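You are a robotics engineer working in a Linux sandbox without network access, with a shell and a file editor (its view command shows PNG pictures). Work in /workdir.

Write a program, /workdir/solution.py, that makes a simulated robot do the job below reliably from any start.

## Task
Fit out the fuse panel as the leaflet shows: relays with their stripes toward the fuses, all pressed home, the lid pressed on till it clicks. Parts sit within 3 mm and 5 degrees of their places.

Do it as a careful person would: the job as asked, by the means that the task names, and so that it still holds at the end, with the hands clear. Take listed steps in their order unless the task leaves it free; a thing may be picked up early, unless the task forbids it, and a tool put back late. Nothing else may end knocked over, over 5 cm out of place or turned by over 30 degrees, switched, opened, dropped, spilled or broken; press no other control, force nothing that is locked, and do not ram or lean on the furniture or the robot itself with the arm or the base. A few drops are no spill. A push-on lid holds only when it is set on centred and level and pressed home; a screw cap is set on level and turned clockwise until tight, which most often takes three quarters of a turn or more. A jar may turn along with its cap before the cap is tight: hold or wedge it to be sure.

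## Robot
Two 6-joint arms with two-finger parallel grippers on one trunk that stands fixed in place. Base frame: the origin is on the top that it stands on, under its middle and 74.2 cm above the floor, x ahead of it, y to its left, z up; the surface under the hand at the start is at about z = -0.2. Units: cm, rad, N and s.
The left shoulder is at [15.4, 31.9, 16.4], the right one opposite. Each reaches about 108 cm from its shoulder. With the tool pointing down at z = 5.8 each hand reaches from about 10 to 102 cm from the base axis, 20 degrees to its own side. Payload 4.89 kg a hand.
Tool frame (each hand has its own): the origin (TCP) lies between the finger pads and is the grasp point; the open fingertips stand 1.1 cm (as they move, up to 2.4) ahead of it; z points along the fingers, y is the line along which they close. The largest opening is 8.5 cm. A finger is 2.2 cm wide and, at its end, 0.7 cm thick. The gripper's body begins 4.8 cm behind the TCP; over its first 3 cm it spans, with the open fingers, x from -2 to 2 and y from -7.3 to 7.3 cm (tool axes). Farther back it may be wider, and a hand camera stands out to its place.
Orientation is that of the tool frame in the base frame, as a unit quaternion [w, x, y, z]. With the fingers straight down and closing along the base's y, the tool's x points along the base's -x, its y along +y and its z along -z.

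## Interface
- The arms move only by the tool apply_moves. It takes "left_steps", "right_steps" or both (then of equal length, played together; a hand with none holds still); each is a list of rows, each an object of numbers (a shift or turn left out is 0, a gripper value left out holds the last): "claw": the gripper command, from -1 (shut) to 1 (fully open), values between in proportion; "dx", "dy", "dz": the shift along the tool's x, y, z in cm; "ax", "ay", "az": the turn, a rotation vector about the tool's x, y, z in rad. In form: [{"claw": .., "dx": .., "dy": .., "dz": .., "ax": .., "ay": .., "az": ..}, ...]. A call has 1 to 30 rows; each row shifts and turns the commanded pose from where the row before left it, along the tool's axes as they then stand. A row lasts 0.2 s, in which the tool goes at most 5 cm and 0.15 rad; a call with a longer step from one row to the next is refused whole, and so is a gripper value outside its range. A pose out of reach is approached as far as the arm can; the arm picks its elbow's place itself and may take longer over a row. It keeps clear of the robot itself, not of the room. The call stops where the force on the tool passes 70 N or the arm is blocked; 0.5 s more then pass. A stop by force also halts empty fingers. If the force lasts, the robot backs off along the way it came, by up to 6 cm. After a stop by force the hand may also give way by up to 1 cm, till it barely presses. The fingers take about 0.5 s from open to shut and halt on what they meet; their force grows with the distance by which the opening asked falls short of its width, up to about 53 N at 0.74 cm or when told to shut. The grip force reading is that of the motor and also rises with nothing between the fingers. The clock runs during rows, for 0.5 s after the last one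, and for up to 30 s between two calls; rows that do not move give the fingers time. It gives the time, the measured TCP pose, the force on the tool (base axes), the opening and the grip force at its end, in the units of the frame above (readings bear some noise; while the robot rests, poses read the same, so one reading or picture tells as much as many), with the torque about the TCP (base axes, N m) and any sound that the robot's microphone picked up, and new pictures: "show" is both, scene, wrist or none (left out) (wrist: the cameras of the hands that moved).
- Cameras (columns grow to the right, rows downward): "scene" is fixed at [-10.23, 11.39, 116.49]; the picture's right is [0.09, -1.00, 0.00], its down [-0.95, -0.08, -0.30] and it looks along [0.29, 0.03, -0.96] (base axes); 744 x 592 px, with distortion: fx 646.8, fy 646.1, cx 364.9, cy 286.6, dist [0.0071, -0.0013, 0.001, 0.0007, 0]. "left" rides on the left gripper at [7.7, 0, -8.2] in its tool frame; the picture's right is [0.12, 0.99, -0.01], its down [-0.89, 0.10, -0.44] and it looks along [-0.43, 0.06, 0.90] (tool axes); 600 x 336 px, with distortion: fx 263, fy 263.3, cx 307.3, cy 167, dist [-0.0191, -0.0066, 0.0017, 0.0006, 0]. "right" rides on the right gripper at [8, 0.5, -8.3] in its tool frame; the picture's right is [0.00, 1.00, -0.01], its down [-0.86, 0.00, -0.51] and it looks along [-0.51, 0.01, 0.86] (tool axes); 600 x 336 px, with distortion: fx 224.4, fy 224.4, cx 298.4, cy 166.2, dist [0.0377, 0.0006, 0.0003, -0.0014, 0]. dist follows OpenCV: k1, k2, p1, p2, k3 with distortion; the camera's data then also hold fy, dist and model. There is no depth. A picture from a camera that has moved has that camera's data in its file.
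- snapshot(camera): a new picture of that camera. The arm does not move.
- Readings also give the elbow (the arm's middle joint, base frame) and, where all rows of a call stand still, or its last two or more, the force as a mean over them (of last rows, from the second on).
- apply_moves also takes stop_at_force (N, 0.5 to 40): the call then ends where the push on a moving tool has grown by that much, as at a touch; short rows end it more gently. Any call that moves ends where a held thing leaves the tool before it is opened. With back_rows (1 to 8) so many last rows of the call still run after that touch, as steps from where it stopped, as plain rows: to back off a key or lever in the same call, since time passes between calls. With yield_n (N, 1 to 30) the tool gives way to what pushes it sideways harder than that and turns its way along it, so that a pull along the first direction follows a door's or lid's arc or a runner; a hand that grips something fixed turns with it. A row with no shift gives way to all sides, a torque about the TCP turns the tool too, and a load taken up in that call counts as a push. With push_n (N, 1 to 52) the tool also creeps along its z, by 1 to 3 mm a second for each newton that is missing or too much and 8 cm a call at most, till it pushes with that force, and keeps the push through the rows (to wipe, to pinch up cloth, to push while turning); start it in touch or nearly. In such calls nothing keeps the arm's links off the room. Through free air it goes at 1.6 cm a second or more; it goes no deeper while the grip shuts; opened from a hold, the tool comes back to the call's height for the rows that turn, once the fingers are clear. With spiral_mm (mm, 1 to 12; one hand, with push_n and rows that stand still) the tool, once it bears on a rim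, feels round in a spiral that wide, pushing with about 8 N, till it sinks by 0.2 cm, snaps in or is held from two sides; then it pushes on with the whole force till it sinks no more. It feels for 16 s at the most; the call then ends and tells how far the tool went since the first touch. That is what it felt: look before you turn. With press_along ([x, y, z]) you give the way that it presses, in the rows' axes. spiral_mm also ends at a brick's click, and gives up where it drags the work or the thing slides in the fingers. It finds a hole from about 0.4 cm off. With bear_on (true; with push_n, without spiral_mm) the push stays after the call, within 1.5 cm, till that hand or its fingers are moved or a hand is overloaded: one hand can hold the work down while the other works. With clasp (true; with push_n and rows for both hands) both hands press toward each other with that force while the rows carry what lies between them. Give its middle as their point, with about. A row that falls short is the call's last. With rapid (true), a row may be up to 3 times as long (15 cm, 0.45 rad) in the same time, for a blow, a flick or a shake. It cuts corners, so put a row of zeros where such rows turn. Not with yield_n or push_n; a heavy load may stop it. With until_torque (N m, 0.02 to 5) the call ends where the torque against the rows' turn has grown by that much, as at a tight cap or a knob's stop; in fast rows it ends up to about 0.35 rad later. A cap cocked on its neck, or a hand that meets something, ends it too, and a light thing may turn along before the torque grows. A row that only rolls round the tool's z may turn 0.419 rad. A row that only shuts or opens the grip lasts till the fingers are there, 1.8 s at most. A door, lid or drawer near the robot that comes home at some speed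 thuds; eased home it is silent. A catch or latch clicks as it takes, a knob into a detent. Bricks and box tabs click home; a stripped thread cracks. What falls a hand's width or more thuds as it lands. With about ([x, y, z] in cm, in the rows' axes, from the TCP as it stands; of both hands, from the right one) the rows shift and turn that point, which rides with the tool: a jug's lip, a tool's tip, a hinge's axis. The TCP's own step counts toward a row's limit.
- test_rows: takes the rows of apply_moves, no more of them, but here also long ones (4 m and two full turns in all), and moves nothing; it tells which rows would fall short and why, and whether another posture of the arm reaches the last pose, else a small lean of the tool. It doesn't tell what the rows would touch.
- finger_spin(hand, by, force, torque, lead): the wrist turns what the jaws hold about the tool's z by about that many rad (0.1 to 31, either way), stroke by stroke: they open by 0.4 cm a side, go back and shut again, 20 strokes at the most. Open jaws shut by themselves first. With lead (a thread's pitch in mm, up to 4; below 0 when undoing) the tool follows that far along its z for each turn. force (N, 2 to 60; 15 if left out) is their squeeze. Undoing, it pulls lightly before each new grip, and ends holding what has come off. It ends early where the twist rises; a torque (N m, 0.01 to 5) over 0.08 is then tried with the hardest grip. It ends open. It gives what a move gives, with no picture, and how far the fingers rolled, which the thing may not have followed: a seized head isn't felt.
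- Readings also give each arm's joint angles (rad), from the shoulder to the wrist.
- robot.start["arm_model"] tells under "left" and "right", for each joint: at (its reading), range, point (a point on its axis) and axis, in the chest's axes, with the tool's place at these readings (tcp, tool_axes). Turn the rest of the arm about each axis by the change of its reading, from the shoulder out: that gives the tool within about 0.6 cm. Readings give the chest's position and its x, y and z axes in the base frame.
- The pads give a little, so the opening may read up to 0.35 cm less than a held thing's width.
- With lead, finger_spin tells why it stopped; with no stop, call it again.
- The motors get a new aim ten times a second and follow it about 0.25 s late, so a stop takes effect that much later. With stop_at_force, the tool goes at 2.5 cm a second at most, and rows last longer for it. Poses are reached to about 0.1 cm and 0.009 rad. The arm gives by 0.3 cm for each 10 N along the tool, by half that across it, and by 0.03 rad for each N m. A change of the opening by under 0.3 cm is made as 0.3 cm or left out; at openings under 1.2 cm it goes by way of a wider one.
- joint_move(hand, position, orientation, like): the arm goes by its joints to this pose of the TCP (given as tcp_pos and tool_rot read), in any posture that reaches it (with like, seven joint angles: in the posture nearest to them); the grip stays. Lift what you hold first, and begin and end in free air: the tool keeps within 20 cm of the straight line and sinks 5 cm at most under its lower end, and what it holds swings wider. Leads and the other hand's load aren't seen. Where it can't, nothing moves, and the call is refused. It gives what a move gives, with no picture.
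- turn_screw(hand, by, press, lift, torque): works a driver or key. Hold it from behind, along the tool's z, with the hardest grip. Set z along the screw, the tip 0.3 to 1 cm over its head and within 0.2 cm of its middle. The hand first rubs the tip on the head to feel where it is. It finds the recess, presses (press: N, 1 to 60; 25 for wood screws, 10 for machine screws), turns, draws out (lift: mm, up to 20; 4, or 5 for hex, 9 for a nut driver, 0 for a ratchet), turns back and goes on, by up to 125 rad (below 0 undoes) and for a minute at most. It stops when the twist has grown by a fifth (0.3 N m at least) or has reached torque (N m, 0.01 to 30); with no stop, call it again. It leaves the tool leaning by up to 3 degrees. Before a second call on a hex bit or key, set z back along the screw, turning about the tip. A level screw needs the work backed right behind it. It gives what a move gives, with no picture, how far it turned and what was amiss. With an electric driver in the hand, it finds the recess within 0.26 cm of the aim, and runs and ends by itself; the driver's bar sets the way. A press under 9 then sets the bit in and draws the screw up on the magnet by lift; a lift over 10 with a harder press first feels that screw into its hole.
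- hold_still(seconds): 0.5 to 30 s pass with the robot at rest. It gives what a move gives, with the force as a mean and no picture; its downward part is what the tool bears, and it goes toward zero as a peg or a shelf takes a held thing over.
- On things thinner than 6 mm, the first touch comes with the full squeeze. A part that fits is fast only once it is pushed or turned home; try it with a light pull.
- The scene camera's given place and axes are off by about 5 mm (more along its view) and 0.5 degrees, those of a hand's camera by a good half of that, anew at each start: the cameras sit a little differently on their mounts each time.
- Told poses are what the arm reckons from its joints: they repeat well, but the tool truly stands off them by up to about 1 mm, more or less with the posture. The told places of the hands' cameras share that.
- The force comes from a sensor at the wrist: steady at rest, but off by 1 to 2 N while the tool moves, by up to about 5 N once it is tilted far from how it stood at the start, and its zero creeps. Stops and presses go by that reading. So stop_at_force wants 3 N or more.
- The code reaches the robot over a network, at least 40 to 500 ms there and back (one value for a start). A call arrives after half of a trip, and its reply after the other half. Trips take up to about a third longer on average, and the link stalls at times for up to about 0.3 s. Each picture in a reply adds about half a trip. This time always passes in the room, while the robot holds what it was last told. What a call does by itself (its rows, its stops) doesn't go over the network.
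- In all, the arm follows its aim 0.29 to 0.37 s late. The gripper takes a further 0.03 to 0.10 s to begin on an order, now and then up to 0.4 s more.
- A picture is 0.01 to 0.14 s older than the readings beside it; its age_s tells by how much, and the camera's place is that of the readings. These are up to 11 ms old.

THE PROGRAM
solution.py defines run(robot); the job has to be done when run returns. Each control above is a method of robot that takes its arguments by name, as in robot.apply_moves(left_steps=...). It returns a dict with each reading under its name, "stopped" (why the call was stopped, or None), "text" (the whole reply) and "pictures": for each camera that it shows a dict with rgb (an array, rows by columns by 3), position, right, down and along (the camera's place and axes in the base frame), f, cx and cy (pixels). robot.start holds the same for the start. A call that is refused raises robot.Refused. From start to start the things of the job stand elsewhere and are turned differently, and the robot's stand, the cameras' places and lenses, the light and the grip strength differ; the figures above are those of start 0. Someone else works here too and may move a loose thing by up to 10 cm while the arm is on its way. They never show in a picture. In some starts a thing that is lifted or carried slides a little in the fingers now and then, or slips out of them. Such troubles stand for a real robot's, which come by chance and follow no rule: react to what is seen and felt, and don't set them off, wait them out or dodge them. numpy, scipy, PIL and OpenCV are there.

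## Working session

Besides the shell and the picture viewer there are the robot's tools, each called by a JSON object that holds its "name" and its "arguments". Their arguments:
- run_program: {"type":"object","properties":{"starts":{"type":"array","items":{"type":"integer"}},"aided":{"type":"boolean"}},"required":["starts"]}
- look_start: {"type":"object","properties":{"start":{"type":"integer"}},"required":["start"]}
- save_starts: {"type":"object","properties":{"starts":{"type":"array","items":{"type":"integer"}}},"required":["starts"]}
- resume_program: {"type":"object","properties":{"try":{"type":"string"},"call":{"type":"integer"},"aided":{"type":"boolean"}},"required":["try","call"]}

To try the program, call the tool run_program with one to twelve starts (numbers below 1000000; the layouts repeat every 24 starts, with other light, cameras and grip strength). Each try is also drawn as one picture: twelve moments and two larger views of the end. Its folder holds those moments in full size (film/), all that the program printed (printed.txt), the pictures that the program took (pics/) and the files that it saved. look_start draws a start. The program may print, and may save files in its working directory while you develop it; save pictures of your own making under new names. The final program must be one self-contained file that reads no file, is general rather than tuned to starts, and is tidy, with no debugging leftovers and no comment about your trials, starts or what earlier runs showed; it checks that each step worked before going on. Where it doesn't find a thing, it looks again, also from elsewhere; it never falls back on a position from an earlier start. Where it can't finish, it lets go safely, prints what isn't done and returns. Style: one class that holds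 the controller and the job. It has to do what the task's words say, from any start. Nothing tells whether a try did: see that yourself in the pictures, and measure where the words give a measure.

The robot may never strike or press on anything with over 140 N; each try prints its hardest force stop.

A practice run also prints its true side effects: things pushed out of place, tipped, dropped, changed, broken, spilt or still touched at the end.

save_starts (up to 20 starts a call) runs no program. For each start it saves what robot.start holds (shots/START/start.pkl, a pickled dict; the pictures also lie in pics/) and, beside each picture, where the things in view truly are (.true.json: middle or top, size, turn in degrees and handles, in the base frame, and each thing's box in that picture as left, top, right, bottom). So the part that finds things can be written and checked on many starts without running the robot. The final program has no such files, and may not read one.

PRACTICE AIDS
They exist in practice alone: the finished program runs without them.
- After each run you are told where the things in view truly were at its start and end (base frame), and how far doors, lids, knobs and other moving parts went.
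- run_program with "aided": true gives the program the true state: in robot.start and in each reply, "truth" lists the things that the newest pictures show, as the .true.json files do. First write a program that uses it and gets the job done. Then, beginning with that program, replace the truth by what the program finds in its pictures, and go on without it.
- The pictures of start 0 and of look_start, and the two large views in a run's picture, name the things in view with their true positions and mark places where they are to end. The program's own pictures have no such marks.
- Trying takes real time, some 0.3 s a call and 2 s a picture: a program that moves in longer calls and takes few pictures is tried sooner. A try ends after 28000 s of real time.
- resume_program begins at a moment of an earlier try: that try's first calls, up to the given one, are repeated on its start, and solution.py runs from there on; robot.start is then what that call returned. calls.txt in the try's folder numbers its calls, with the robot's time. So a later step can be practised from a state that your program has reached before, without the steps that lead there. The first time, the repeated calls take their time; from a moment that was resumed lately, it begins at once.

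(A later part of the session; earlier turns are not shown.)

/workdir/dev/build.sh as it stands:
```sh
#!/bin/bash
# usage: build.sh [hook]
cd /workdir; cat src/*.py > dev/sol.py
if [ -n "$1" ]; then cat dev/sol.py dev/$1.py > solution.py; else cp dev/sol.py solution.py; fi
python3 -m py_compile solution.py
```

{"name": "resume_program", "arguments": {"try": "025_start95", "call": 294}}

```text
start 95: the program ran to its end; ended at 761 s after 61 calls; force stops 0; side effects: none; picture: runs/027_start95/film.png
truly, at the start (base frame, cm): blade fuse middle [52.9, 32.5, 0.0], turned -131.0 degrees; blade fuse middle [33.5, 47.7, 0.0], turned 1.0 degrees; blade fuse middle [45.5, 9.3, 0.0], turned -159.0 degrees; blade fuse middle [14.1, 28.3, 0.0], turned 27.0 degrees; blade fuse middle [47.1, -4.2, 0.0], turned -135.0 degrees; blade fuse middle [41.5, 15.8, 0.0], turned 138.0 degrees; blade fuse middle [38.8, 39.9, 0.0], turned 82.0 degrees; blade fuse middle [9.9, 23.2, 0.0], turned 65.0 degrees; blade fuse middle [15.5, 17.1, 0.0], turned 169.0 degrees; blade fuse middle [21.3, 20.7, 0.0], turned -104.0 degrees; cube relay middle [29.1, -42.6, 0.9], turned -143.0 degrees; cube relay middle [45.0, -11.1, 0.9], turned -41.0 degrees; cube relay middle [27.0, -19.9, 0.9], turned 42.0 degrees; cube relay middle [4.9, -12.6, 0.9], turned 108.0 degrees; panel lid middle [38.2, -24.5, 2.8], turned -89.0 degrees; fuse panel leaflet middle [64.1, 1.1, 12.5], turned -92.0 degrees
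truly, at the end (base frame, cm): blade fuse middle [52.9, 32.5, 0.0], turned -131.0 degrees; blade fuse middle [33.5, 47.7, 0.0], turned 1.0 degrees; blade fuse middle [45.5, 9.3, 0.0], turned -159.0 degrees; blade fuse middle [14.1, 28.3, 0.0], turned 27.0 degrees; blade fuse middle [47.1, -4.2, 0.0], turned -135.0 degrees; blade fuse middle [41.5, 15.8, 0.0], turned 138.0 degrees; blade fuse middle [38.8, 39.9, 0.0], turned 82.0 degrees; blade fuse middle [9.9, 23.2, 0.0], turned 65.0 degrees; blade fuse middle [15.5, 17.1, 0.0], turned 169.0 degrees; blade fuse middle [24.1, -8.5, 0.0], turned -128.0 degrees; cube relay middle [34.1, 11.1, 4.0], turned -97.0 degrees; cube relay middle [32.8, 0.6, 4.1], turned -97.0 degrees; cube relay middle [33.7, 7.6, 4.0], turned -96.0 degrees; cube relay middle [32.4, -3.0, 4.0], turned -97.0 degrees; cube relay middle [33.3, 4.1, 4.0], turned -97.0 degrees; panel lid middle [38.2, -24.5, 2.8], turned -89.0 degrees
sim 761 real 130 pics 12
```

```bash
cd /workdir && cut -c1-170 runs/027_start95/log.txt | head -50
```

```text
 617    0 fit_seat (0, 4) call 0 pic 0
 626   12  note_parts pics[0, 1, 2] [32.41 -2.97  0.71] 22 -> [fuse[46.8 -3.8  0.1] q0.87 h139, fuse[45.4  9.9  0.1] q0.82 h139, fuse[42.  16.4  0.1] q0.78 h21]+3 ?5
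 637   20  note_parts pics[3, 4] [33.17 -3.05  5.54] 8 -> [relay[33.2 -3.1  5.4] q0.58 L0.06]
 637   23  plan_grasp relay[33.2 -3.1  5.4] q0.58 L0.06 -> right c0.6 o4.4
 637   23  pick_up relay[33.2 -3.1  5.4] q0.58 L0.06 right c0.6 o4.4 call 10 pic 5
 653   34  plug_in right (0, 4) call 16 pic 6
 657   39   measure_grip right pics[6] [-0.23 -0.    0.21] [0.   0.04 0.  ]
 671   54   measure_grip right pics[7, 8] [ 0.  0. -0.] [0. 0. 0.]
 676   65    *call 26 right {'push_n': 12, 'spiral_mm': 4} it sank and bears again, or is held from two sides; the comm None [32.66, -2.95, 7.23] F [-1.0, 0.8, 3.6] w 2.6
 683   66    *call 27 right {}  None [32.66, -2.94, 7.19] F [-2.6, -1.8, 13.3] w 2.67 []
 684   68    *call 28 right {}  None [32.65, -2.96, 6.98] F [-2.5, -1.5, 20.1] w 2.67 []
 686   69    *call 29 right {}  None [32.64, -2.95, 6.88] F [-5.9, -4.3, 29.5] w 2.67 []
 687   71    *call 30 right {}  None [32.63, -2.96, 6.84] F [-5.4, -3.4, 33.4] w 2.67 []
 694   76    is_held_in right -> True
 694   76   feel_in right [32.45 -2.98  5.77] 1.10 -> True
 699   80    *call 38 right {'stop_at_force': 6} the force on the tool changed by as much as was asked; the c None [32.46, -2.92, 8.72] F [0.5, 0.5, 1.9] w 0.0 []
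 702   83    *call 40 right {}  None [32.47, -2.94, 8.7] F [-3.8, 0.2, 24.6] w 0.0 []
 704   85    *call 41 right {}  None [32.45, -2.9, 8.6] F [-4.4, -2.1, 32.9] w 0.0 []
 705   87    *call 42 right {}  snap [32.25, -2.88, 8.15] F [-9.2, -0.9, 33.7] w 0.0 []
 710   90   press_on right [32.45 -2.98  5.77] 1.10 -> True
 723  102 note_parts pics[9, 10] [20.63 20.88  0.13] 8 -> [fuse[20.7 20.9  0.1] q0.83 h-133, fuse[15.6 17.7  0.1] q0.89 h-133]
 723  103 plan_grasp fuse[20.7 20.9  0.1] q0.83 h-133 -> right c1.9 o4.5
 723  103 pick_up fuse[20.7 20.9  0.1] q0.83 h-133 right c1.9 o4.5 call 48 pic 11
 751  127 *call 59 right {'stop_at_force': 6} the force on the tool changed by as much as was asked; the c None [24.68, -8.85, 2.32] F [0.4, 0.4, 1.4] w 2.72 []
 761  130 END
```

```bash
cd /workdir && dev/build.sh log && wc -l solution.py src/*.py && ls runs | tail -8 && python -c "import ast;ast.parse(open('solution.py').read())"
```

```text
  1779 solution.py
    59 src/00_head.py
    84 src/05_math.py
   137 src/10_body.py
   269 src/20_motion.py
   109 src/30_camera.py
   117 src/40_panel.py
    52 src/45_leaflet.py
   274 src/50_things.py
   124 src/55_survey.py
   218 src/60_grasp.py
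    99 src/70_pass.py
   178 src/80_job.py
  3499 total
025_start82
025_start85
025_start86
025_start93
025_start94
025_start95
026_start95
027_start95
```

{"name": "run_program", "arguments": {"starts": [112,117,118,119,96,99,101,104,106,109,111,114]}}

```text
start 112: the program ran to its end; ended at 4340 s after 2451 calls; force stops 4, the hardest at 72 N; side effects: none; picture: runs/028_start112/film.png
truly, at the start (base frame, cm): blade fuse middle [35.6, 14.2, 0.3], turned 175.0 degrees; blade fuse middle [37.3, 34.4, 0.3], turned -33.0 degrees; blade fuse middle [19.0, 22.0, 0.3], turned -59.0 degrees; blade fuse middle [41.7, 39.9, 0.3], turned -149.0 degrees; blade fuse middle [5.1, 24.8, 0.3], turned -40.0 degrees; blade fuse middle [9.5, 18.3, 0.3], turned -41.0 degrees; blade fuse middle [32.3, 25.2, 0.3], turned 36.0 degrees; blade fuse middle [32.4, 6.4, 0.3], turned -131.0 degrees; blade fuse middle [46.6, 33.6, 0.3], turned 46.0 degrees; cube relay middle [21.2, -9.6, 1.2], turned -121.0 degrees; cube relay middle [27.1, -14.9, 1.2], turned 89.0 degrees; cube relay middle [31.1, -0.9, 1.2], turned 120.0 degrees; cube relay middle [15.2, -8.7, 1.2], turned -164.0 degrees; panel lid middle [30.1, -33.8, 3.1], turned -83.0 degrees; fuse panel leaflet middle [54.9, 0.0, 14.1], turned -102.0 degrees
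truly, at the end (base frame, cm): blade fuse middle [15.1, 6.3, 4.2], turned -101.0 degrees; blade fuse middle [18.2, 2.0, 4.2], turned 79.0 degrees; blade fuse middle [19.6, 9.1, 4.2], turned -101.0 degrees; blade fuse middle [16.5, 13.5, 4.3], turned -101.0 degrees; blade fuse middle [13.7, -0.9, 4.2], turned 79.0 degrees; blade fuse middle [17.5, -1.6, 4.1], turned -101.0 degrees; blade fuse middle [15.8, 9.8, 4.2], turned 79.0 degrees; blade fuse middle [18.9, 5.6, 4.1], turned 79.0 degrees; blade fuse middle [20.3, 12.7, 4.2], turned 79.0 degrees; blade fuse middle [14.4, 2.7, 4.1], turned -101.0 degrees; cube relay middle [22.6, 1.1, 4.5], turned -100.0 degrees; cube relay middle [-2.0, -35.2, 1.2], turned 126.0 degrees; cube relay middle [23.9, 8.3, 4.5], turned -101.0 degrees; cube relay middle [23.2, 4.8, 4.5], turned -101.0 degrees; cube relay middle [24.6, 11.9, 4.4], turned -101.0 degrees; panel lid middle [30.1, -33.8, 3.1], turned -83.0 degrees
fit_seat[(0, 4)]: the part is not to be found
fit_seat[(0, 4)]: the part is not to be found
fit_seat[(0, 4)]: the part is not to be found
fit_seat[(0, 4)]: the part is not to be found
fit_seat[(0, 4)]: the part is not to be found
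fit_seat[(0, 4)]: the part is not to be found
fit_seat[(0, 4)]: the part is not to be found
fit_seat[(0, 4)]: the part is not to be found
fit_seat[(0, 4)]: the part is not to be found
fit_seat[(0, 4)]: the part is not to be found
fit_seat[(0, 4)]: the part is not to be found
fit_seat[(0, 4)]: the part is not to be found
fit_seat[(0, 4)]: the part is not to be found
fit_seat[(0, 4)]: the part is not to be found
fit_seat[(0, 4)]: the part is not to be found
fit_seat[(0, 4)]: the part is not to be found
fit_seat[(0, 4)]: the part is not to be found
fit_seat[(0, 4)]: the part is not to be found
fit_seat[(0, 4)]: the part is not to be found
fit_seat[(0, 4)]: the part is not to be found
fit_seat[(0, 4)]: the part is not to be found
fit_seat[(0, 4)]: the part is not to be found
fit_seat[(0, 4)]: the part is not to be found
fit_seat[(0, 4)]: the part is not to be found
fit_seat[(0, 4)]: the part is not to be found
fit_seat[(0, 4)]: the part is not to be found
fit_seat[(0, 4)]: the part is not to be found
fit_seat[(0, 4)]: the part is not to be found
fit_seat[(0, 4)]: the part is not to be found
fit_seat[(0, 4)]: the part is not to be found
fit_seat[(0, 4)]: the part is not to be found
fit_seat[(0, 4)]: the part is not to be found
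fit_seat[(0, 4)]: the part is not to be found
fit_seat[(0, 4)]: the part is not to be found
fit_seat[(0, 4)]: the part is not to be found
fit_seat[(0, 4)]: the part is not to be found
Not done: the relay in row 1, place 5; the lid
sim 4340 real 4429 pics 1021

start 117: the program ran to its end; ended at 1881 s after 726 calls; force stops 0; side effects: none; picture: runs/028_start117/film.png
truly, at the start (base frame, cm): blade fuse middle [17.1, 14.6, 0.2], turned 165.0 degrees; blade fuse middle [39.0, 38.1, 0.2], turned 122.0 degrees; blade fuse middle [48.1, 19.9, 0.2], turned 23.0 degrees; blade fuse middle [17.4, 32.0, 0.2], turned -85.0 degrees; blade fuse middle [26.3, 49.7, 0.2], turned -71.0 degrees; blade fuse middle [41.4, 32.2, 0.2], turned -21.0 degrees; blade fuse middle [32.6, 47.7, 0.2], turned -99.0 degrees; blade fuse middle [41.2, 5.5, 0.2], turned -138.0 degrees; blade fuse middle [40.1, 12.6, 0.2], turned 77.0 degrees; cube relay middle [18.2, -9.6, 1.1], turned -117.0 degrees; cube relay middle [13.0, -21.5, 1.1], turned -4.0 degrees; cube relay middle [4.6, -29.9, 1.1], turned -17.0 degrees; cube relay middle [17.2, 4.1, 1.1], turned -149.0 degrees; cube relay middle [9.4, -4.7, 1.1], turned 11.0 degrees; panel lid middle [47.9, -28.3, 3.0], turned 0.0 degrees; fuse panel leaflet middle [63.2, 4.7, 12.7], turned -88.0 degrees
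truly, at the end (base frame, cm): blade fuse middle [22.6, 5.4, 4.0], turned -88.0 degrees; blade fuse middle [26.4, 2.0, 4.0], turned -88.0 degrees; blade fuse middle [22.8, -1.6, 4.0], turned 92.0 degrees; blade fuse middle [22.4, 12.4, 3.9], turned 92.0 degrees; blade fuse middle [26.2, 9.0, 4.0], turned 92.0 degrees; blade fuse middle [22.5, 8.9, 3.9], turned -88.0 degrees; blade fuse middle [26.5, -1.6, 4.0], turned 92.0 degrees; blade fuse middle [26.3, 5.5, 4.0], turned 92.0 degrees; blade fuse middle [26.1, 12.5, 4.0], turned 92.0 degrees; blade fuse middle [22.7, 1.9, 3.9], turned -88.0 degrees; cube relay middle [30.3, 12.7, 4.3], turned -89.0 degrees; cube relay middle [30.6, 2.1, 4.3], turned -89.0 degrees; cube relay middle [30.4, 9.1, 4.2], turned -88.0 degrees; cube relay middle [30.7, -1.4, 4.2], turned -89.0 degrees; cube relay middle [30.5, 5.6, 4.2], turned -88.0 degrees; panel lid middle [26.6, 5.5, 5.4], turned 92.0 degrees
fit_seat[(0, 1)]: the hand was held up on the way down
The panel is fitted out and its lid is on.
sim 1881 real 1733 pics 166

start 118: the program ran to its end; ended at 1693 s after 791 calls; force stops 4, the hardest at 86 N; side effects: none; picture: runs/028_start118/film.png
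truly, at the start (base frame, cm): blade fuse middle [39.6, 23.9, -0.4], turned -4.0 degrees; blade fuse middle [30.8, 48.3, -0.4], turned -113.0 degrees; blade fuse middle [26.5, 22.9, -0.4], turned 146.0 degrees; blade fuse middle [8.4, 3.2, -0.4], turned 41.0 degrees; blade fuse middle [33.0, 24.2, -0.4], turned -69.0 degrees; blade fuse middle [8.1, 12.6, -0.4], turned 90.0 degrees; blade fuse middle [42.3, 33.9, -0.4], turned -27.0 degrees; blade fuse middle [-0.3, 30.6, -0.4], turned 116.0 degrees; blade fuse middle [21.6, -4.3, -0.4], turned 97.0 degrees; cube relay middle [41.6, 14.7, 0.6], turned 148.0 degrees; cube relay middle [41.5, -1.2, 0.6], turned -23.0 degrees; cube relay middle [36.0, 8.4, 0.6], turned -155.0 degrees; cube relay middle [7.0, -12.9, 0.6], turned 166.0 degrees; cube relay middle [15.1, -8.7, 0.6], turned 69.0 degrees; panel lid middle [42.6, -24.2, 2.5], turned -116.0 degrees; fuse panel leaflet middle [60.3, 16.5, 11.7], turned -84.0 degrees
truly, at the end (base frame, cm): blade fuse middle [23.9, 4.3, 3.6], turned 99.0 degrees; blade fuse middle [19.5, 7.4, 3.5], turned 99.0 degrees; blade fuse middle [20.7, 0.2, 3.5], turned -81.0 degrees; blade fuse middle [22.8, 11.6, 3.5], turned 99.0 degrees; blade fuse middle [18.4, 14.6, 3.5], turned 99.0 degrees; blade fuse middle [19.0, 11.0, 3.6], turned 99.0 degrees; blade fuse middle [24.5, 0.7, 3.6], turned 99.0 degrees; blade fuse middle [23.4, 7.9, 3.6], turned 99.0 degrees; blade fuse middle [22.3, 15.2, 3.5], turned -81.0 degrees; blade fuse middle [20.1, 3.8, 3.6], turned 99.0 degrees; cube relay middle [28.3, 5.0, 3.8], turned -82.0 degrees; cube relay middle [26.7, 15.9, 3.9], turned -81.0 degrees; cube relay middle [27.2, 12.2, 3.9], turned -81.0 degrees; cube relay middle [28.9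, 1.4, 3.8], turned -81.0 degrees; cube relay middle [27.7, 8.7, 3.9], turned -81.0 degrees; panel lid middle [23.7, 8.1, 5.0], turned -81.0 degrees
fit_seat[(0, 3)]: the relay does not go into its socket
fit_seat[(0, 4)]: the relay is no longer where it was
The panel is fitted out and its lid is on.
sim 1693 real 1659 pics 186

start 119: the program ran to its end; ended at 1480 s after 753 calls; force stops 1, the hardest at 79 N; side effects: none; picture: runs/028_start119/film.png
truly, at the start (base frame, cm): blade fuse middle [52.9, 32.5, 0.0], turned -131.0 degrees; blade fuse middle [33.5, 47.7, 0.0], turned 1.0 degrees; blade fuse middle [45.5, 9.3, 0.0], turned -159.0 degrees; blade fuse middle [14.1, 28.3, 0.0], turned 27.0 degrees; blade fuse middle [47.1, -4.2, 0.0], turned -135.0 degrees; blade fuse middle [41.5, 15.8, 0.0], turned 138.0 degrees; blade fuse middle [38.8, 39.9, 0.0], turned 82.0 degrees; blade fuse middle [9.9, 23.2, 0.0], turned 65.0 degrees; blade fuse middle [15.5, 17.1, 0.0], turned 169.0 degrees; blade fuse middle [21.3, 20.7, 0.0], turned -104.0 degrees; cube relay middle [29.1, -42.6, 0.9], turned -143.0 degrees; cube relay middle [45.0, -11.1, 0.9], turned -41.0 degrees; cube relay middle [27.0, -19.9, 0.9], turned 42.0 degrees; cube relay middle [4.9, -12.6, 0.9], turned 108.0 degrees; panel lid middle [38.2, -24.5, 2.8], turned -89.0 degrees; fuse panel leaflet middle [64.1, 1.1, 12.5], turned -92.0 degrees
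truly, at the end (base frame, cm): blade fuse middle [25.3, 5.0, 3.8], turned -97.0 degrees; blade fuse middle [28.6, 1.0, 3.8], turned -97.0 degrees; blade fuse middle [29.4, 8.1, 3.8], turned 83.0 degrees; blade fuse middle [24.5, -2.0, 3.8], turned -97.0 degrees; blade fuse middle [26.1, 12.1, 3.8], turned 83.0 degrees; blade fuse middle [28.2, -2.4, 3.8], turned -97.0 degrees; blade fuse middle [25.7, 8.5, 3.8], turned 83.0 degrees; blade fuse middle [29.0, 4.6, 3.8], turned 83.0 degrees; blade fuse middle [24.8, 1.4, 3.8], turned 83.0 degrees; blade fuse middle [29.8, 11.6, 3.8], turned 83.0 degrees; cube relay middle [34.1, 11.1, 4.0], turned -97.0 degrees; cube relay middle [32.9, 0.5, 4.0], turned -97.0 degrees; cube relay middle [33.7, 7.6, 4.0], turned -97.0 degrees; cube relay middle [33.3, 4.1, 4.0], turned -97.0 degrees; cube relay middle [32.5, -3.0, 4.0], turned -97.0 degrees; panel lid middle [29.4, 4.5, 5.2], turned -97.0 degrees
fit_seat[(2, 4)]: the hands find no place to meet
The panel is fitted out and its lid is on.
sim 1479 real 1499 pics 160

start 96: the program ran to its end; ended at 1642 s after 776 calls; force stops 0; side effects: none; picture: runs/028_start96/film.png
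truly, at the start (base frame, cm): blade fuse middle [43.0, 6.1, 0.3], turned -10.0 degrees; blade fuse middle [49.4, 29.4, 0.3], turned 141.0 degrees; blade fuse middle [10.2, 24.3, 0.3], turned 152.0 degrees; blade fuse middle [36.9, 51.4, 0.3], turned 166.0 degrees; blade fuse middle [37.3, 24.3, 2.3], turned 14.0 degrees; blade fuse middle [26.1, 20.8, 0.3], turned -10.0 degrees; blade fuse middle [43.6, 16.3, 0.3], turned 116.0 degrees; blade fuse middle [53.6, 42.6, 0.3], turned 92.0 degrees; blade fuse middle [19.5, 27.6, 0.3], turned 22.0 degrees; cube relay middle [8.8, -25.6, 1.2], turned 131.0 degrees; cube relay middle [18.5, -7.3, 1.2], turned 82.0 degrees; cube relay middle [45.4, -1.4, 1.2], turned -173.0 degrees; cube relay middle [35.5, -7.9, 1.2], turned -29.0 degrees; cube relay middle [23.6, -34.3, 1.2], turned 140.0 degrees; panel lid middle [35.5, -22.6, 3.2], turned 70.0 degrees; fuse panel leaflet middle [62.6, 11.2, 13.8], turned -97.0 degrees
truly, at the end (base frame, cm): blade fuse middle [24.5, 8.5, 4.3], turned -99.0 degrees; blade fuse middle [27.9, 4.2, 4.3], turned -99.0 degrees; blade fuse middle [25.7, 15.9, 4.3], turned 81.0 degrees; blade fuse middle [23.3, 1.0, 4.3], turned 81.0 degrees; blade fuse middle [29.1, 11.6, 4.3], turned 81.0 degrees; blade fuse middle [25.1, 12.2, 4.3], turned 81.0 degrees; blade fuse middle [27.3, 0.4, 4.3], turned -99.0 degrees; blade fuse middle [28.4, 7.8, 4.3], turned 81.0 degrees; blade fuse middle [23.9, 4.7, 4.3], turned 81.0 degrees; blade fuse middle [29.6, 15.3, 4.3], turned -99.0 degrees; cube relay middle [34.2, 14.6, 4.7], turned -99.0 degrees; cube relay middle [32.4, 3.4, 4.6], turned -99.0 degrees; cube relay middle [33.6, 10.9, 4.6], turned -99.0 degrees; cube relay middle [31.8,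 -0.3, 4.6], turned -98.0 degrees; cube relay middle [33.0, 7.1, 4.6], turned -99.0 degrees; panel lid middle [28.8, 7.8, 5.8], turned 81.0 degrees
fit_seat[(0, 3)]: the jaws did not close on the relay
fit_seat[(1, 4)]: the fuse does not go into its socket
fit_seat[(1, 4)]: the jaws did not close on the fuse
The panel is fitted out and its lid is on.
sim 1641 real 1646 pics 171

start 99: the program ran to its end; ended at 1266 s after 654 calls; force stops 0; side effects: none; picture: runs/028_start99/film.png
truly, at the start (base frame, cm): blade fuse middle [22.0, 34.9, -0.4], turned -15.0 degrees; blade fuse middle [18.3, 10.7, -0.4], turned -102.0 degrees; blade fuse middle [49.2, 35.3, -0.4], turned -85.0 degrees; blade fuse middle [24.8, 25.5, -0.4], turned 63.0 degrees; blade fuse middle [49.5, 18.8, -0.4], turned 105.0 degrees; blade fuse middle [40.3, 15.1, -0.4], turned -8.0 degrees; blade fuse middle [42.1, 41.6, -0.4], turned -38.0 degrees; blade fuse middle [41.9, 8.2, -0.4], turned 17.0 degrees; blade fuse middle [49.3, 6.7, -0.4], turned -116.0 degrees; cube relay middle [10.4, -28.1, 0.5], turned 62.0 degrees; cube relay middle [28.6, -8.6, 0.5], turned -32.0 degrees; cube relay middle [47.4, -7.0, 0.5], turned -126.0 degrees; cube relay middle [45.8, 0.0, 0.5], turned 136.0 degrees; cube relay middle [26.9, -14.1, 0.5], turned 143.0 degrees; panel lid middle [42.2, -24.0, 2.3], turned -78.0 degrees; fuse panel leaflet middle [63.6, -6.0, 12.8], turned -94.0 degrees
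truly, at the end (base frame, cm): blade fuse middle [28.9, 3.3, 3.4], turned 87.0 degrees; blade fuse middle [25.4, 7.0, 3.3], turned -93.0 degrees; blade fuse middle [25.0, -0.1, 3.3], turned 87.0 degrees; blade fuse middle [29.3, 10.4, 3.3], turned -93.0 degrees; blade fuse middle [25.8, 14.2, 3.3], turned 87.0 degrees; blade fuse middle [28.7, -0.3, 3.4], turned 87.0 degrees; blade fuse middle [25.6, 10.6, 3.3], turned 87.0 degrees; blade fuse middle [29.1, 6.8, 3.4], turned -93.0 degrees; blade fuse middle [25.2, 3.5, 3.3], turned -93.0 degrees; blade fuse middle [29.5, 14.0, 3.4], turned -93.0 degrees; cube relay middle [33.2, 3.0, 3.6], turned -93.0 degrees; cube relay middle [33.8, 13.7, 3.7], turned -93.0 degrees; cube relay middle [33.6, 10.1, 3.6], turned -93.0 degrees; cube relay middle [33.0, -0.5, 3.7], turned -94.0 degrees; cube relay middle [33.4, 6.6, 3.6], turned -93.0 degrees; panel lid middle [29.5, 6.8, 4.8], turned -94.0 degrees
The panel is fitted out and its lid is on.
sim 1265 real 1287 pics 152

start 101: the program ran to its end; ended at 1490 s after 654 calls; force stops 0; side effects: none; picture: runs/028_start101/film.png
truly, at the start (base frame, cm): blade fuse middle [24.7, 44.2, -0.4], turned -23.0 degrees; blade fuse middle [45.0, -2.3, -0.4], turned -141.0 degrees; blade fuse middle [30.5, 46.8, -0.4], turned 44.0 degrees; blade fuse middle [21.2, 31.2, -0.4], turned 39.0 degrees; blade fuse middle [51.3, 16.3, -0.4], turned -82.0 degrees; blade fuse middle [44.3, 20.8, -0.4], turned 149.0 degrees; blade fuse middle [21.3, 13.0, -0.4], turned 177.0 degrees; blade fuse middle [28.1, 17.1, -0.4], turned 1.0 degrees; blade fuse middle [43.7, 12.8, -0.4], turned 13.0 degrees; blade fuse middle [50.1, 30.6, -0.4], turned 14.0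 degrees; cube relay middle [12.7, -0.7, 0.5], turned -27.0 degrees; cube relay middle [16.8, -12.9, 0.5], turned -155.0 degrees; cube relay middle [18.8, -6.5, 0.5], turned 30.0 degrees; cube relay middle [38.6, -32.0, 0.5], turned -73.0 degrees; panel lid middle [51.6, -31.2, 2.5], turned 91.0 degrees; fuse panel leaflet middle [66.0, 7.2, 11.9], turned -88.0 degrees
truly, at the end (base frame, cm): blade fuse middle [30.7, -3.1, 3.6], turned -89.0 degrees; blade fuse middle [26.7, 0.6, 3.5], turned -89.0 degrees; blade fuse middle [26.6, 8.1, 3.5], turned 91.0 degrees; blade fuse middle [26.8, -6.9, 3.5], turned 91.0 degrees; blade fuse middle [30.6, 4.4, 3.5], turned -89.0 degrees; blade fuse middle [30.8, -6.8, 3.5], turned 91.0 degrees; blade fuse middle [26.7, 4.3, 3.5], turned -89.0 degrees; blade fuse middle [30.7, 0.6, 3.5], turned 91.0 degrees; blade fuse middle [26.8, -3.2, 3.5], turned 91.0 degrees; blade fuse middle [30.5, 8.1, 3.5], turned 91.0 degrees; cube relay middle [35.2, -3.0, 3.8], turned -89.0 degrees; cube relay middle [35.0, 8.2, 3.9], turned -89.0 degrees; cube relay middle [35.1, 4.5, 3.8], turned -89.0 degrees; cube relay middle [35.3, -6.8, 3.9], turned -89.0 degrees; cube relay middle [35.1, 0.7, 3.9], turned -89.0 degrees; panel lid middle [31.0, 0.6, 5.1], turned 91.0 degrees
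fit_seat[(1, 4)]: the hands find no place to meet
The panel is fitted out and its lid is on.
sim 1489 real 1415 pics 157

start 104: the program ran to its end; ended at 1567 s after 764 calls; force stops 0; side effects: none; picture: runs/028_start104/film.png
truly, at the start (base frame, cm): blade fuse middle [46.0, 3.1, -0.3], turned -105.0 degrees; blade fuse middle [17.6, 7.4, -0.3], turned 98.0 degrees; blade fuse middle [43.0, 14.9, -0.3], turned 23.0 degrees; blade fuse middle [19.3, -8.5, -0.3], turned -44.0 degrees; blade fuse middle [15.8, -19.4, -0.3], turned -10.0 degrees; blade fuse middle [25.3, -1.6, -0.3], turned -165.0 degrees; blade fuse middle [41.2, 21.6, -0.3], turned 71.0 degrees; blade fuse middle [39.5, 2.9, -0.3], turned 83.0 degrees; blade fuse middle [21.3, 1.1, -0.3], turned -99.0 degrees; blade fuse middle [42.0, -10.1, -0.3], turned 168.0 degrees; cube relay middle [35.6, -30.4, 0.7], turned 30.0 degrees; cube relay middle [20.2, -59.8, 0.7], turned 163.0 degrees; cube relay middle [42.1, -22.9, 0.7], turned -49.0 degrees; cube relay middle [42.1, -30.7, 0.7], turned 7.0 degrees; cube relay middle [19.7, -49.4, 0.7], turned -125.0 degrees; panel lid middle [56.9, -47.4, 2.6], turned -37.0 degrees
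truly, at the end (base frame, cm): blade fuse middle [30.9, -18.6, 3.7], turned -83.0 degrees; blade fuse middle [26.5, -15.4, 3.7], turned -83.0 degrees; blade fuse middle [25.5, -7.9, 3.8], turned -83.0 degrees; blade fuse middle [27.5, -22.9, 3.7], turned -83.0 degrees; blade fuse middle [30.0, -11.2, 3.7], turned 97.0 degrees; blade fuse middle [31.4, -22.3, 3.8], turned 97.0 degrees; blade fuse middle [26.0, -11.7, 3.7], turned 97.0 degrees; blade fuse middle [30.4, -14.9, 3.7], turned 97.0 degrees; blade fuse middle [29.5, -7.4, 3.7], turned 97.0 degrees; blade fuse middle [27.0, -19.2, 3.7], turned 97.0 degrees; cube relay middle [34.0, -6.9, 4.0], turned -82.0 degrees; cube relay middle [35.4, -18.0, 4.0], turned -83.0 degrees; cube relay middle [34.4, -10.7, 4.1], turned -82.0 degrees; cube relay middle [35.0, -14.3, 4.0], turned -83.0 degrees; cube relay middle [35.9, -21.8, 4.0], turned -82.0 degrees; panel lid middle [30.8, -14.9, 5.3], turned -83.0 degrees
fit_seat[(1, 1)]: the hands find no place to meet
fit_seat[(1, 1)]: the jaws did not close on the fuse
The panel is fitted out and its lid is on.
sim 1567 real 1557 pics 166

start 106: the program ran to its end; ended at 1529 s after 781 calls; force stops 0; side effects: none; picture: runs/028_start106/film.png
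truly, at the start (base frame, cm): blade fuse middle [30.8, 47.6, 0.3], turned 84.0 degrees; blade fuse middle [37.9, 16.8, 0.3], turned 67.0 degrees; blade fuse middle [42.6, 51.3, 0.3], turned 115.0 degrees; blade fuse middle [44.1, 7.0, 0.3], turned 175.0 degrees; blade fuse middle [37.6, 46.3, 0.3], turned 58.0 degrees; blade fuse middle [43.8, 1.2, 0.3], turned 29.0 degrees; blade fuse middle [43.7, 16.8, 0.3], turned -82.0 degrees; blade fuse middle [19.2, 32.7, 0.3], turned -55.0 degrees; blade fuse middle [28.4, 37.4, 0.3], turned -173.0 degrees; blade fuse middle [7.4, 7.3, 0.3], turned -144.0 degrees; cube relay middle [31.4, -21.5, 1.2], turned -30.0 degrees; cube relay middle [11.3, -16.5, 1.2], turned -157.0 degrees; cube relay middle [33.3, -14.1, 1.2], turned -21.0 degrees; cube relay middle [10.1, -2.1, 1.2], turned -23.0 degrees; cube relay middle [13.4, 4.8, 1.2], turned -57.0 degrees; panel lid middle [36.9, -38.8, 3.1], turned 175.0 degrees
truly, at the end (base frame, cm): blade fuse middle [28.9, 0.3, 4.2], turned 78.0 degrees; blade fuse middle [25.9, 4.7, 4.1], turned 78.0 degrees; blade fuse middle [27.4, 11.9, 4.1], turned -102.0 degrees; blade fuse middle [30.4, 7.5, 4.2], turned 78.0 degrees; blade fuse middle [24.3, -2.4, 4.1], turned 78.0 degrees; blade fuse middle [26.6, 8.3, 4.2], turned -102.0 degrees; blade fuse middle [28.1, -3.2, 4.2], turned -102.0 degrees; blade fuse middle [29.6, 4.0, 4.2], turned -102.0 degrees; blade fuse middle [31.1, 11.1, 4.2], turned 78.0 degrees; blade fuse middle [25.1, 1.2, 4.2], turned 78.0 degrees; cube relay middle [35.5, 10.1, 4.4], turned -103.0 degrees; cube relay middle [33.2, -0.6, 4.4], turned -102.0 degrees; cube relay middle [34.7, 6.6, 4.4], turned -102.0 degrees; cube relay middle [33.9, 3.0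, 4.4], turned -102.0 degrees; cube relay middle [32.4, -4.1, 4.4], turned -102.0 degrees; panel lid middle [30.0, 3.8, 5.7], turned -102.0 degrees
The panel is fitted out and its lid is on.
sim 1529 real 1537 pics 159

start 109: the program ran to its end; ended at 1480 s after 775 calls; force stops 1, the hardest at 70 N; side effects: none; picture: runs/028_start109/film.png
truly, at the start (base frame, cm): blade fuse middle [19.6, 43.1, 0.4], turned 48.0 degrees; blade fuse middle [48.7, 11.2, 0.4], turned -37.0 degrees; blade fuse middle [57.4, 32.5, 0.4], turned -51.0 degrees; blade fuse middle [51.9, 49.3, 0.4], turned -53.0 degrees; blade fuse middle [32.0, 19.2, 1.0], turned -171.0 degrees; blade fuse middle [26.3, 28.0, 0.4], turned -33.0 degrees; blade fuse middle [38.4, 48.9, 0.4], turned -96.0 degrees; blade fuse middle [43.7, 28.1, 0.4], turned 33.0 degrees; blade fuse middle [38.7, 20.5, 0.4], turned 65.0 degrees; cube relay middle [11.0, 3.5, 1.3], turned -113.0 degrees; cube relay middle [31.4, -38.0, 1.3], turned -91.0 degrees; cube relay middle [45.2, -1.3, 1.3], turned 118.0 degrees; cube relay middle [22.6, -13.8, 1.3], turned -120.0 degrees; cube relay middle [40.4, 6.3, 1.3], turned 132.0 degrees; panel lid middle [37.3, -19.7, 3.2], turned 94.0 degrees; fuse panel leaflet middle [61.2, -12.4, 14.3], turned -101.0 degrees
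truly, at the end (base frame, cm): blade fuse middle [24.7, 8.5, 4.1], turned -103.0 degrees; blade fuse middle [27.6, 4.2, 4.1], turned 77.0 degrees; blade fuse middle [23.1, 1.6, 4.1], turned 77.0 degrees; blade fuse middle [26.3, 15.4, 4.1], turned 77.0 degrees; blade fuse middle [29.1, 11.1, 4.1], turned 77.0 degrees; blade fuse middle [25.5, 11.9, 4.2], turned 77.0 degrees; blade fuse middle [26.7, 0.7, 4.2], turned -103.0 degrees; blade fuse middle [28.3, 7.7, 4.1], turned 77.0 degrees; blade fuse middle [23.9, 5.1, 4.1], turned 77.0 degrees; blade fuse middle [29.9, 14.6, 4.2], turned 77.0 degrees; cube relay middle [31.7, 3.3, 4.5], turned -103.0 degrees; cube relay middle [34.1, 13.6, 4.5], turned -103.0 degrees; cube relay middle [33.3, 10.2, 4.4], turned -103.0 degrees; cube relay middle [32.4, 6.7, 4.5], turned -103.0 degrees; cube relay middle [30.9, -0.2, 4.5], turned -103.0 degrees; panel lid middle [28.7, 7.6, 5.6], turned 77.0 degrees
The panel is fitted out and its lid is on.
sim 1479 real 1487 pics 158

start 111: the program ran to its end; ended at 1547 s after 849 calls; force stops 0; side effects: none; picture: runs/028_start111/film.png
truly, at the start (base frame, cm): 
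truly, at the end (base frame, cm): blade fuse middle [25.3, -5.9, 3.6], turned -86.0 degrees; blade fuse middle [29.2, -9.1, 3.6], turned -86.0 degrees; blade fuse middle [24.8, 1.1, 3.6], turned -86.0 degrees; blade fuse middle [28.7, -2.1, 3.6], turned 94.0 degrees; blade fuse middle [25.7, -12.9, 3.6], turned 94.0 degrees; blade fuse middle [29.4, -12.7, 3.7], turned 94.0 degrees; blade fuse middle [25.0, -2.4, 3.6], turned 94.0 degrees; blade fuse middle [28.9, -5.6, 3.6], turned -86.0 degrees; blade fuse middle [25.5, -9.4, 3.6], turned 94.0 degrees; blade fuse middle [28.5, 1.4, 3.6], turned 94.0 degrees; cube relay middle [33.4, -8.8, 3.9], turned -86.0 degrees; cube relay middle [32.7, 1.7, 3.9], turned -86.0 degrees; cube relay middle [32.9, -1.9, 3.9], turned -86.0 degrees; cube relay middle [33.2, -5.4, 4.0], turned -86.0 degrees; cube relay middle [33.7, -12.4, 3.9], turned -86.0 degrees; panel lid middle [29.3, -5.6, 5.0], turned -86.0 degrees
fit_seat[(1, 0)]: the jaws did not close on the fuse
The panel is fitted out and its lid is on.
sim 1547 real 1530 pics 166

start 114: the program ran to its end; ended at 1550 s after 742 calls; force stops 4, the hardest at 134 N; side effects: none; picture: runs/028_start114/film.png
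truly, at the start (base frame, cm): blade fuse middle [18.1, 27.9, 0.3], turned 15.0 degrees; blade fuse middle [51.6, 4.5, 0.3], turned -148.0 degrees; blade fuse middle [19.5, 2.1, 0.3], turned 82.0 degrees; blade fuse middle [43.6, 16.4, 0.3], turned 54.0 degrees; blade fuse middle [49.1, 51.4, 0.3], turned -36.0 degrees; blade fuse middle [49.7, 21.8, 0.3], turned -62.0 degrees; blade fuse middle [20.3, 15.9, 0.3], turned -56.0 degrees; blade fuse middle [48.3, 30.8, 0.3], turned 109.0 degrees; blade fuse middle [28.2, 35.9, 0.3], turned 138.0 degrees; blade fuse middle [29.7, 21.4, 0.3], turned 72.0 degrees; cube relay middle [39.9, -29.6, 1.1], turned 56.0 degrees; cube relay middle [33.1, -10.7, 1.1], turned 53.0 degrees; cube relay middle [41.3, -21.4, 1.1], turned -92.0 degrees; cube relay middle [5.5, -23.4, 1.1], turned 131.0 degrees; cube relay middle [31.8, -19.7, 1.1], turned -9.0 degrees; panel lid middle [44.5, -7.9, 3.0], turned -101.0 degrees
truly, at the end (base frame, cm): blade fuse middle [29.4, 2.2, 4.1], turned 80.0 degrees; blade fuse middle [26.4, 6.4, 4.0], turned 80.0 degrees; blade fuse middle [30.7, 9.3, 4.0], turned 80.0 degrees; blade fuse middle [25.1, -0.5, 4.1], turned -100.0 degrees; blade fuse middle [27.7, 13.4, 4.0], turned -100.0 degrees; blade fuse middle [28.8, -1.2, 4.0], turned 80.0 degrees; blade fuse middle [27.0, 10.0, 4.1], turned 80.0 degrees; blade fuse middle [30.1, 5.8, 4.0], turned -100.0 degrees; blade fuse middle [31.4, 12.7, 4.1], turned 80.0 degrees; blade fuse middle [25.8, 2.9, 4.0], turned 80.0 degrees; cube relay middle [35.6, 12.0, 4.3], turned -101.0 degrees; cube relay middle [33.6, 1.5, 4.3], turned -100.0 degrees; cube relay middle [34.9, 8.5, 4.3], turned -100.0 degrees; cube relay middle [34.3, 5.0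, 4.3], turned -100.0 degrees; cube relay middle [33.0, -2.0, 4.3], turned -100.0 degrees; panel lid middle [30.4, 5.7, 5.5], turned -100.0 degrees
fit_seat[(2, 2)]: the hands find no place to meet
The panel is fitted out and its lid is on.
sim 1549 real 1571 pics 161
```

```bash
cd /workdir && cat dev/forces.py && python dev/forces.py 028 60 | tail -30; cat src/80_job.py
```

```text
import sys,re,glob,numpy as np
for f in sorted(glob.glob('runs/%s_*/log.txt'%sys.argv[1])):
    L=open(f).read().split('\n')
    for i,l in enumerate(L):
        m=re.search(r'F \[([^\]]*)\]',l)
        if m and '*call' in l:
            F=np.linalg.norm(eval(m.group(1)))
            msg=l.split('}')[1][:50].strip()
            known=any(k in l for k in('it sank and','changed by as much','}  None','}  snap','snapped','clicked'))
            if F>float(sys.argv[2]) or not known: print(f.split('/')[1],i+1,l[:190])
028_start109 218  972  971    *call 514 right {} the force on the tool passed its limit at 70 N (the readings snap [26.38, 15.46, 8.1] F [-0.1, 0.9, 2.0] w 0.0 []
028_start112 32  273  417    *call 130 left {}  None [24.58, 11.94, 8.51] F [-7.5, 4.1, 60.7] w 0.0 []
028_start112 329 1826 2005    *call 1083 left {} the force on the tool passed its limit at 70 N (the readings snap [20.18, 12.74, 6.91] F [0.3, 0.1, 1.2] w 0.84 []
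028_start112 366 2004 2164    *call 1169 right {} the force on the tool passed its limit at 72 N (the readings snap [18.95, 5.57, 6.85] F [0.8, 0.2, 0.4] w 0.84 []
028_start112 382 2074 2227    *call 1207 right {} the force on the tool passed its limit at 70 N (the readings snap [18.36, 1.95, 6.9] F [1.3, 1.6, 0.5] w 0.84 []
028_start112 400 2167 2314    *call 1249 left {} the force on the tool passed its limit at 70 N (the readings snap [17.42, -1.67, 6.78] F [-0.7, 0.8, 1.9] w 0.84 []
028_start114 27  204  269    *call 101 left {} the force on the tool passed its limit at 133 N (the reading snap [35.61, 11.88, 8.38] F [-0.3, 1.4, 2.1] w 0.0 []
028_start114 52  298  423    *call 148 left {} the force on the tool passed its limit at 100 N (the reading snap [34.94, 8.38, 8.39] F [-0.8, 0.6, 0.0] w 0.0 []
028_start114 76  405  509    *call 203 right {} the force on the tool passed its limit at 70 N (the readings snap [34.31, 5.09, 8.4] F [0.5, -0.1, 1.9] w 0.0 []
028_start114 100  493  579    *call 248 left {} the force on the tool passed its limit at 134 N (the reading snap [33.74, 1.45, 8.39] F [-0.6, 0.3, 2.2] w 0.0 []
028_start118 121  648  658    *call 313 right {} the force on the tool passed its limit at 70 N (the readings snap [28.76, 1.38, 8.0] F [0.8, -0.3, 2.3] w 0.0 []
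028_start118 128  677  682   *call 327 right {} the force on the tool passed its limit at 86 N (the readings None [21.5, -4.54, 2.32] F [0.5, 0.9, 1.0] w 2.07 []
028_start118 154  833  815   *call 397 left {} the force on the tool passed its limit at 71 N (the readings None [9.31, 4.03, 2.01] F [-0.1, 0.9, -0.1] w 2.07 []
028_start118 259 1391 1370   *call 654 right {} the force on the tool passed its limit at 70 N (the readings None [6.83, 29.15, 2.05] F [0.3, -1.9, 4.1] w 2.16 []
028_start119 97  480  576    *call 256 right {} the force on the tool passed its limit at 79 N (the readings snap [32.88, 0.66, 8.16] F [-0.4, -0.4, 1.4] w 0.0 []

    # ------------------------------------------------------------------ pressing home

    def hover(self, hand, homes):
        """Bring what a hand holds over the handiest of the poses in which it may end; tells which."""
        thing = self.held[hand]
        choice = self.best_reach(hand, homes @ inv(thing.grip), np.zeros(len(homes)), thing.width, [self.leaflet_box(0.3)])
        if choice.hand is None:
            raise RuntimeError(f"the {hand} hand cannot bring the {thing.kind} to its place")
        self.travel(hand, shift(STANDOFF * Z) @ choice.goal, onward=choice.goal)
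        return choice.goal @ thing.grip

    def feel_in(self, hand, home, engagement):
        """Lower what a hand holds, feel for the way in and push; tells whether it went in."""
        goal, clicks = home @ inv(self.held[hand].grip), self.clicks
        if self.creep(hand, shift((engagement + 0.3) * Z) @ goal) > 0.6:
            return False
        caught = self.play(hand, [STILL] * 3, push_n=12, spiral_mm=4, press_along=(-self.tool(hand)[2, :3]).tolist())
        self.aim[hand] = self.tool(hand)

        def deep():
            return (self.tool(hand) - goal)[2, 3] < 0.58 * engagement
        if self.clicks == clicks and (caught or deep()):
            self.push(hand, 36, goal[2, 3] - 0.4)
        return self.clicks > clicks or (deep() and self.is_held_in(hand))

    def press_on(self, hand, home, engagement):
        """Press on the head of what is not quite home with the shut fingertips; tells whether it is home then."""
        goal, clicks = home @ shift(-self.tip(0) * Z), self.clicks
        goal = max(goal @ spin(Z, (0, np.pi)), key=lambda pose: pose[:3, 0] @ self.aim[hand][:3, 0])
        self.line(hand, shift(3 * Z) @ goal, opening=0)
        if 0 < self.creep(hand, shift(-0.6 * Z) @ goal) < engagement + 0.8 and self.clicks == clicks:
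            self.push(hand, 62, goal[2, 3] - 0.5)
        proud = (self.tool(hand) - goal)[2, 3]
        self.back_out(hand)
        return self.clicks > clicks or abs(proud) < 0.12

    def plug_in(self, hand, seat):
        part, clicks = self.held[hand], self.clicks
        homes = self.seat_pose(seat, hand) @ spin(Z, [0] if part.kind == "relay" else [0, np.pi])
        engagement = BELOW_BODY[part.kind][2] * self.scale
        for attempt in range(2):
            self.hover(hand, homes)
            slid, turned = map(norm, step_between(part.grip, self.measure_grip(hand, [self.look(hand)])))
            if attempt or slid > 0.3 or turned > 0.13:
                side_view = self.look_at((self.tool(hand) @ part.grip)[:3, 3], (-0.8, INWARD[hand], 0.6), 17, [OTHER[hand]])
                part.grip = self.measure_grip(hand, [side_view, self.look(hand)])
            if not self.by_head(part.grip):
                raise RuntimeError(f"the {part.kind} does not sit right in the fingers")
            home = self.hover(hand, homes)
            if self.feel_in(hand, home, engagement):
                break
            self.back_out(hand)
        else:
            raise RuntimeError(f"the {part.kind} does not go into its socket")
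        self.release(hand, 0.9)
        self.lost_at = home[:3, 3]
        self.back_out(hand)
        if self.clicks == clicks and not self.press_on(hand, home, engagement):
            raise RuntimeError(f"the {part.kind} did not go home")
        part.pose, self.seated[seat] = home, part

    # ------------------------------------------------------------------ the job

    def fit_seat(self, seat):
        """Find the part for a seat, get it by its head and plug it in."""
        for _ in range(4):
            part = self.locate(seat)
            choice = self.plan_grasp(part)
            part.failures += 1
            if choice.hand is None or (choice.cost > 6 and part.failures % 3 == 0):
                self.shove_clear(part)
                continue
            hand = self.pick_up(part, choice)
            if self.by_head(self.held[hand].grip):
                return self.plug_in(hand, seat)
            if self.passable(self.held[hand]):
                return self.plug_in(self.hand_over(hand), seat)
            self.set_down(hand)
        raise RuntimeError("there is no good hold on the part")

    def check_seats(self):
        """Look at the fitted parts side by side. Two that turn out to be mixed up are taken out again."""
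        view, seats = self.look_at(self.panel[:3, 3], Z, 26, down=self.panel[:3, 1], loyalty=20), list(self.seated)
        self.appraise(view, [])
        seen = [self.colour_at([view], self.seat_pose(seat)[:3, 3]) for seat in seats]
        for colour in seen:
            colour.light = colour.tone[0] - self.wood[view.hand][0]
        gaps = np.array([[self.colour_gap(colour, self.plan[seat]) ** 2 for seat in seats] for colour in seen])
        gains = np.add.outer(gaps.diagonal(), gaps.diagonal()) - gaps - gaps.T
        if gains.max() > 0.7:
            pair = [self.seated.pop(seats[i]) for i in divmod(gains.argmax(), len(seats))]
            pair[0].colour, pair[1].colour = pair[1].colour, pair[0].colour
            self.parts += pair
            for part in pair:
                self.set_down(self.pick_up(part, self.plan_grasp(part)))

    def fit_lid(self):
        lid = self.locate_lid()
        hand, clicks = self.pick_up(lid, self.plan_grasp(lid)), self.clicks
        engagement = (PANEL_HEIGHT - LEDGE_HEIGHT) * self.scale
        height = (BELOW_BODY["lid"][2] + BODY["lid"][2]) * self.scale - engagement
        home = self.hover(hand, self.panel_for[hand] @ frame(height * Z, -Z, Y) @ spin(Z, (0, np.pi)))
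        if not self.feel_in(hand, home, engagement):
            raise RuntimeError("the lid does not go on")
        self.large["lid"] = self.release(hand, 1.5)
        self.back_out(hand)
        if self.clicks == clicks and not self.press_on(hand, home, engagement):
            raise RuntimeError("the lid did not click")
        self.lid_on = True

    def recover(self, afresh):
        """After a setback: get the hands into free air and empty, and to start afresh, the arms to rest."""
        for hand in HANDS:
            self.back_out(hand)
        for hand in HANDS * afresh:
            self.make_room(hand, self.arm_balls(OTHER[hand]), 15)
        for hand in HANDS:
            if self.held[hand]:
                self.set_down(hand)

    def let_go(self, hand):
        """The last resort: lower what a hand holds straight down until it rests, and leave it there."""
        with suppress(RuntimeError, self.robot.Refused):
            self.creep(hand, shift((self.table - self.aim[hand][2, 3]) * Z) @ self.aim[hand])
            self.release(hand, 1.5)
            self.back_out(hand)

    def insist(self, tries, step, *arguments):
        """Try a step until it works; tells whether it did."""
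        for attempt in range(tries):
            try:
                self.recover(afresh=attempt > 1)
                step(*arguments)
                return True
            except (RuntimeError, self.robot.Refused) as setback:
                print(f"{step.__name__}{list(arguments)}: {setback}")
                self.aim = {hand: self.tool(hand) for hand in HANDS}
                self.setbacks += 1
        return False

    def get_bearings(self):
        """Find the panel and the leaflet, calibrate both cameras on them, and look over the bench."""
        for hand in HANDS:
            self.line(hand, shift(max(38 - self.aim[hand][2, 3], 0) * Z * (self.panel is None)) @ self.aim[hand])
        wide = self.find_landmarks()
        for hand in (wide.hand, OTHER[wide.hand]):
            self.study_panel(hand)
            wide.pose = wide.told @ self.lens[wide.hand]
            self.leaflet = self.find_leaflet(wide) or self.leaflet
            self.study_leaflet(hand)
        self.survey()

    def stand_clear(self):
        over_panel = np.insert(self.panel[:3, 3] + np.outer((0, 12), Z), 3, 15, 1)
        if not all([self.make_room(hand, over_panel, 5) for hand in HANDS]):
            raise RuntimeError("an arm finds no way to stand aside")

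    def work(self):
        """The leaflet's steps in their order: the relays, the middle row, the front row, the lid."""
        if self.insist(4, self.get_bearings):
            for row, _ in product(range(3), range(3)):
                empty = [seat for seat in SEATS if seat[0] <= row and seat not in self.seated]
                if sum(self.insist(4, self.fit_seat, seat) for seat in empty if self.setbacks < 40):
                    self.insist(2, self.check_seats)
            if len(self.seated) == len(SEATS):
                self.insist(6, self.fit_lid)
            self.insist(3, self.stand_clear)
        for hand in HANDS:
            if self.held[hand]:
                self.let_go(hand)
        missing = [f"the {self.seat_kind(seat)} in row {seat[0] + 1}, place {seat[1] + 1}" for seat in SEATS if seat not in self.seated]
        missing += ["the lid"] * (not self.lid_on)
        print("Not done: " + "; ".join(missing) if missing else "The panel is fitted out and its lid is on.")


def run(robot):
    FusePanelFitter(robot).work()
```

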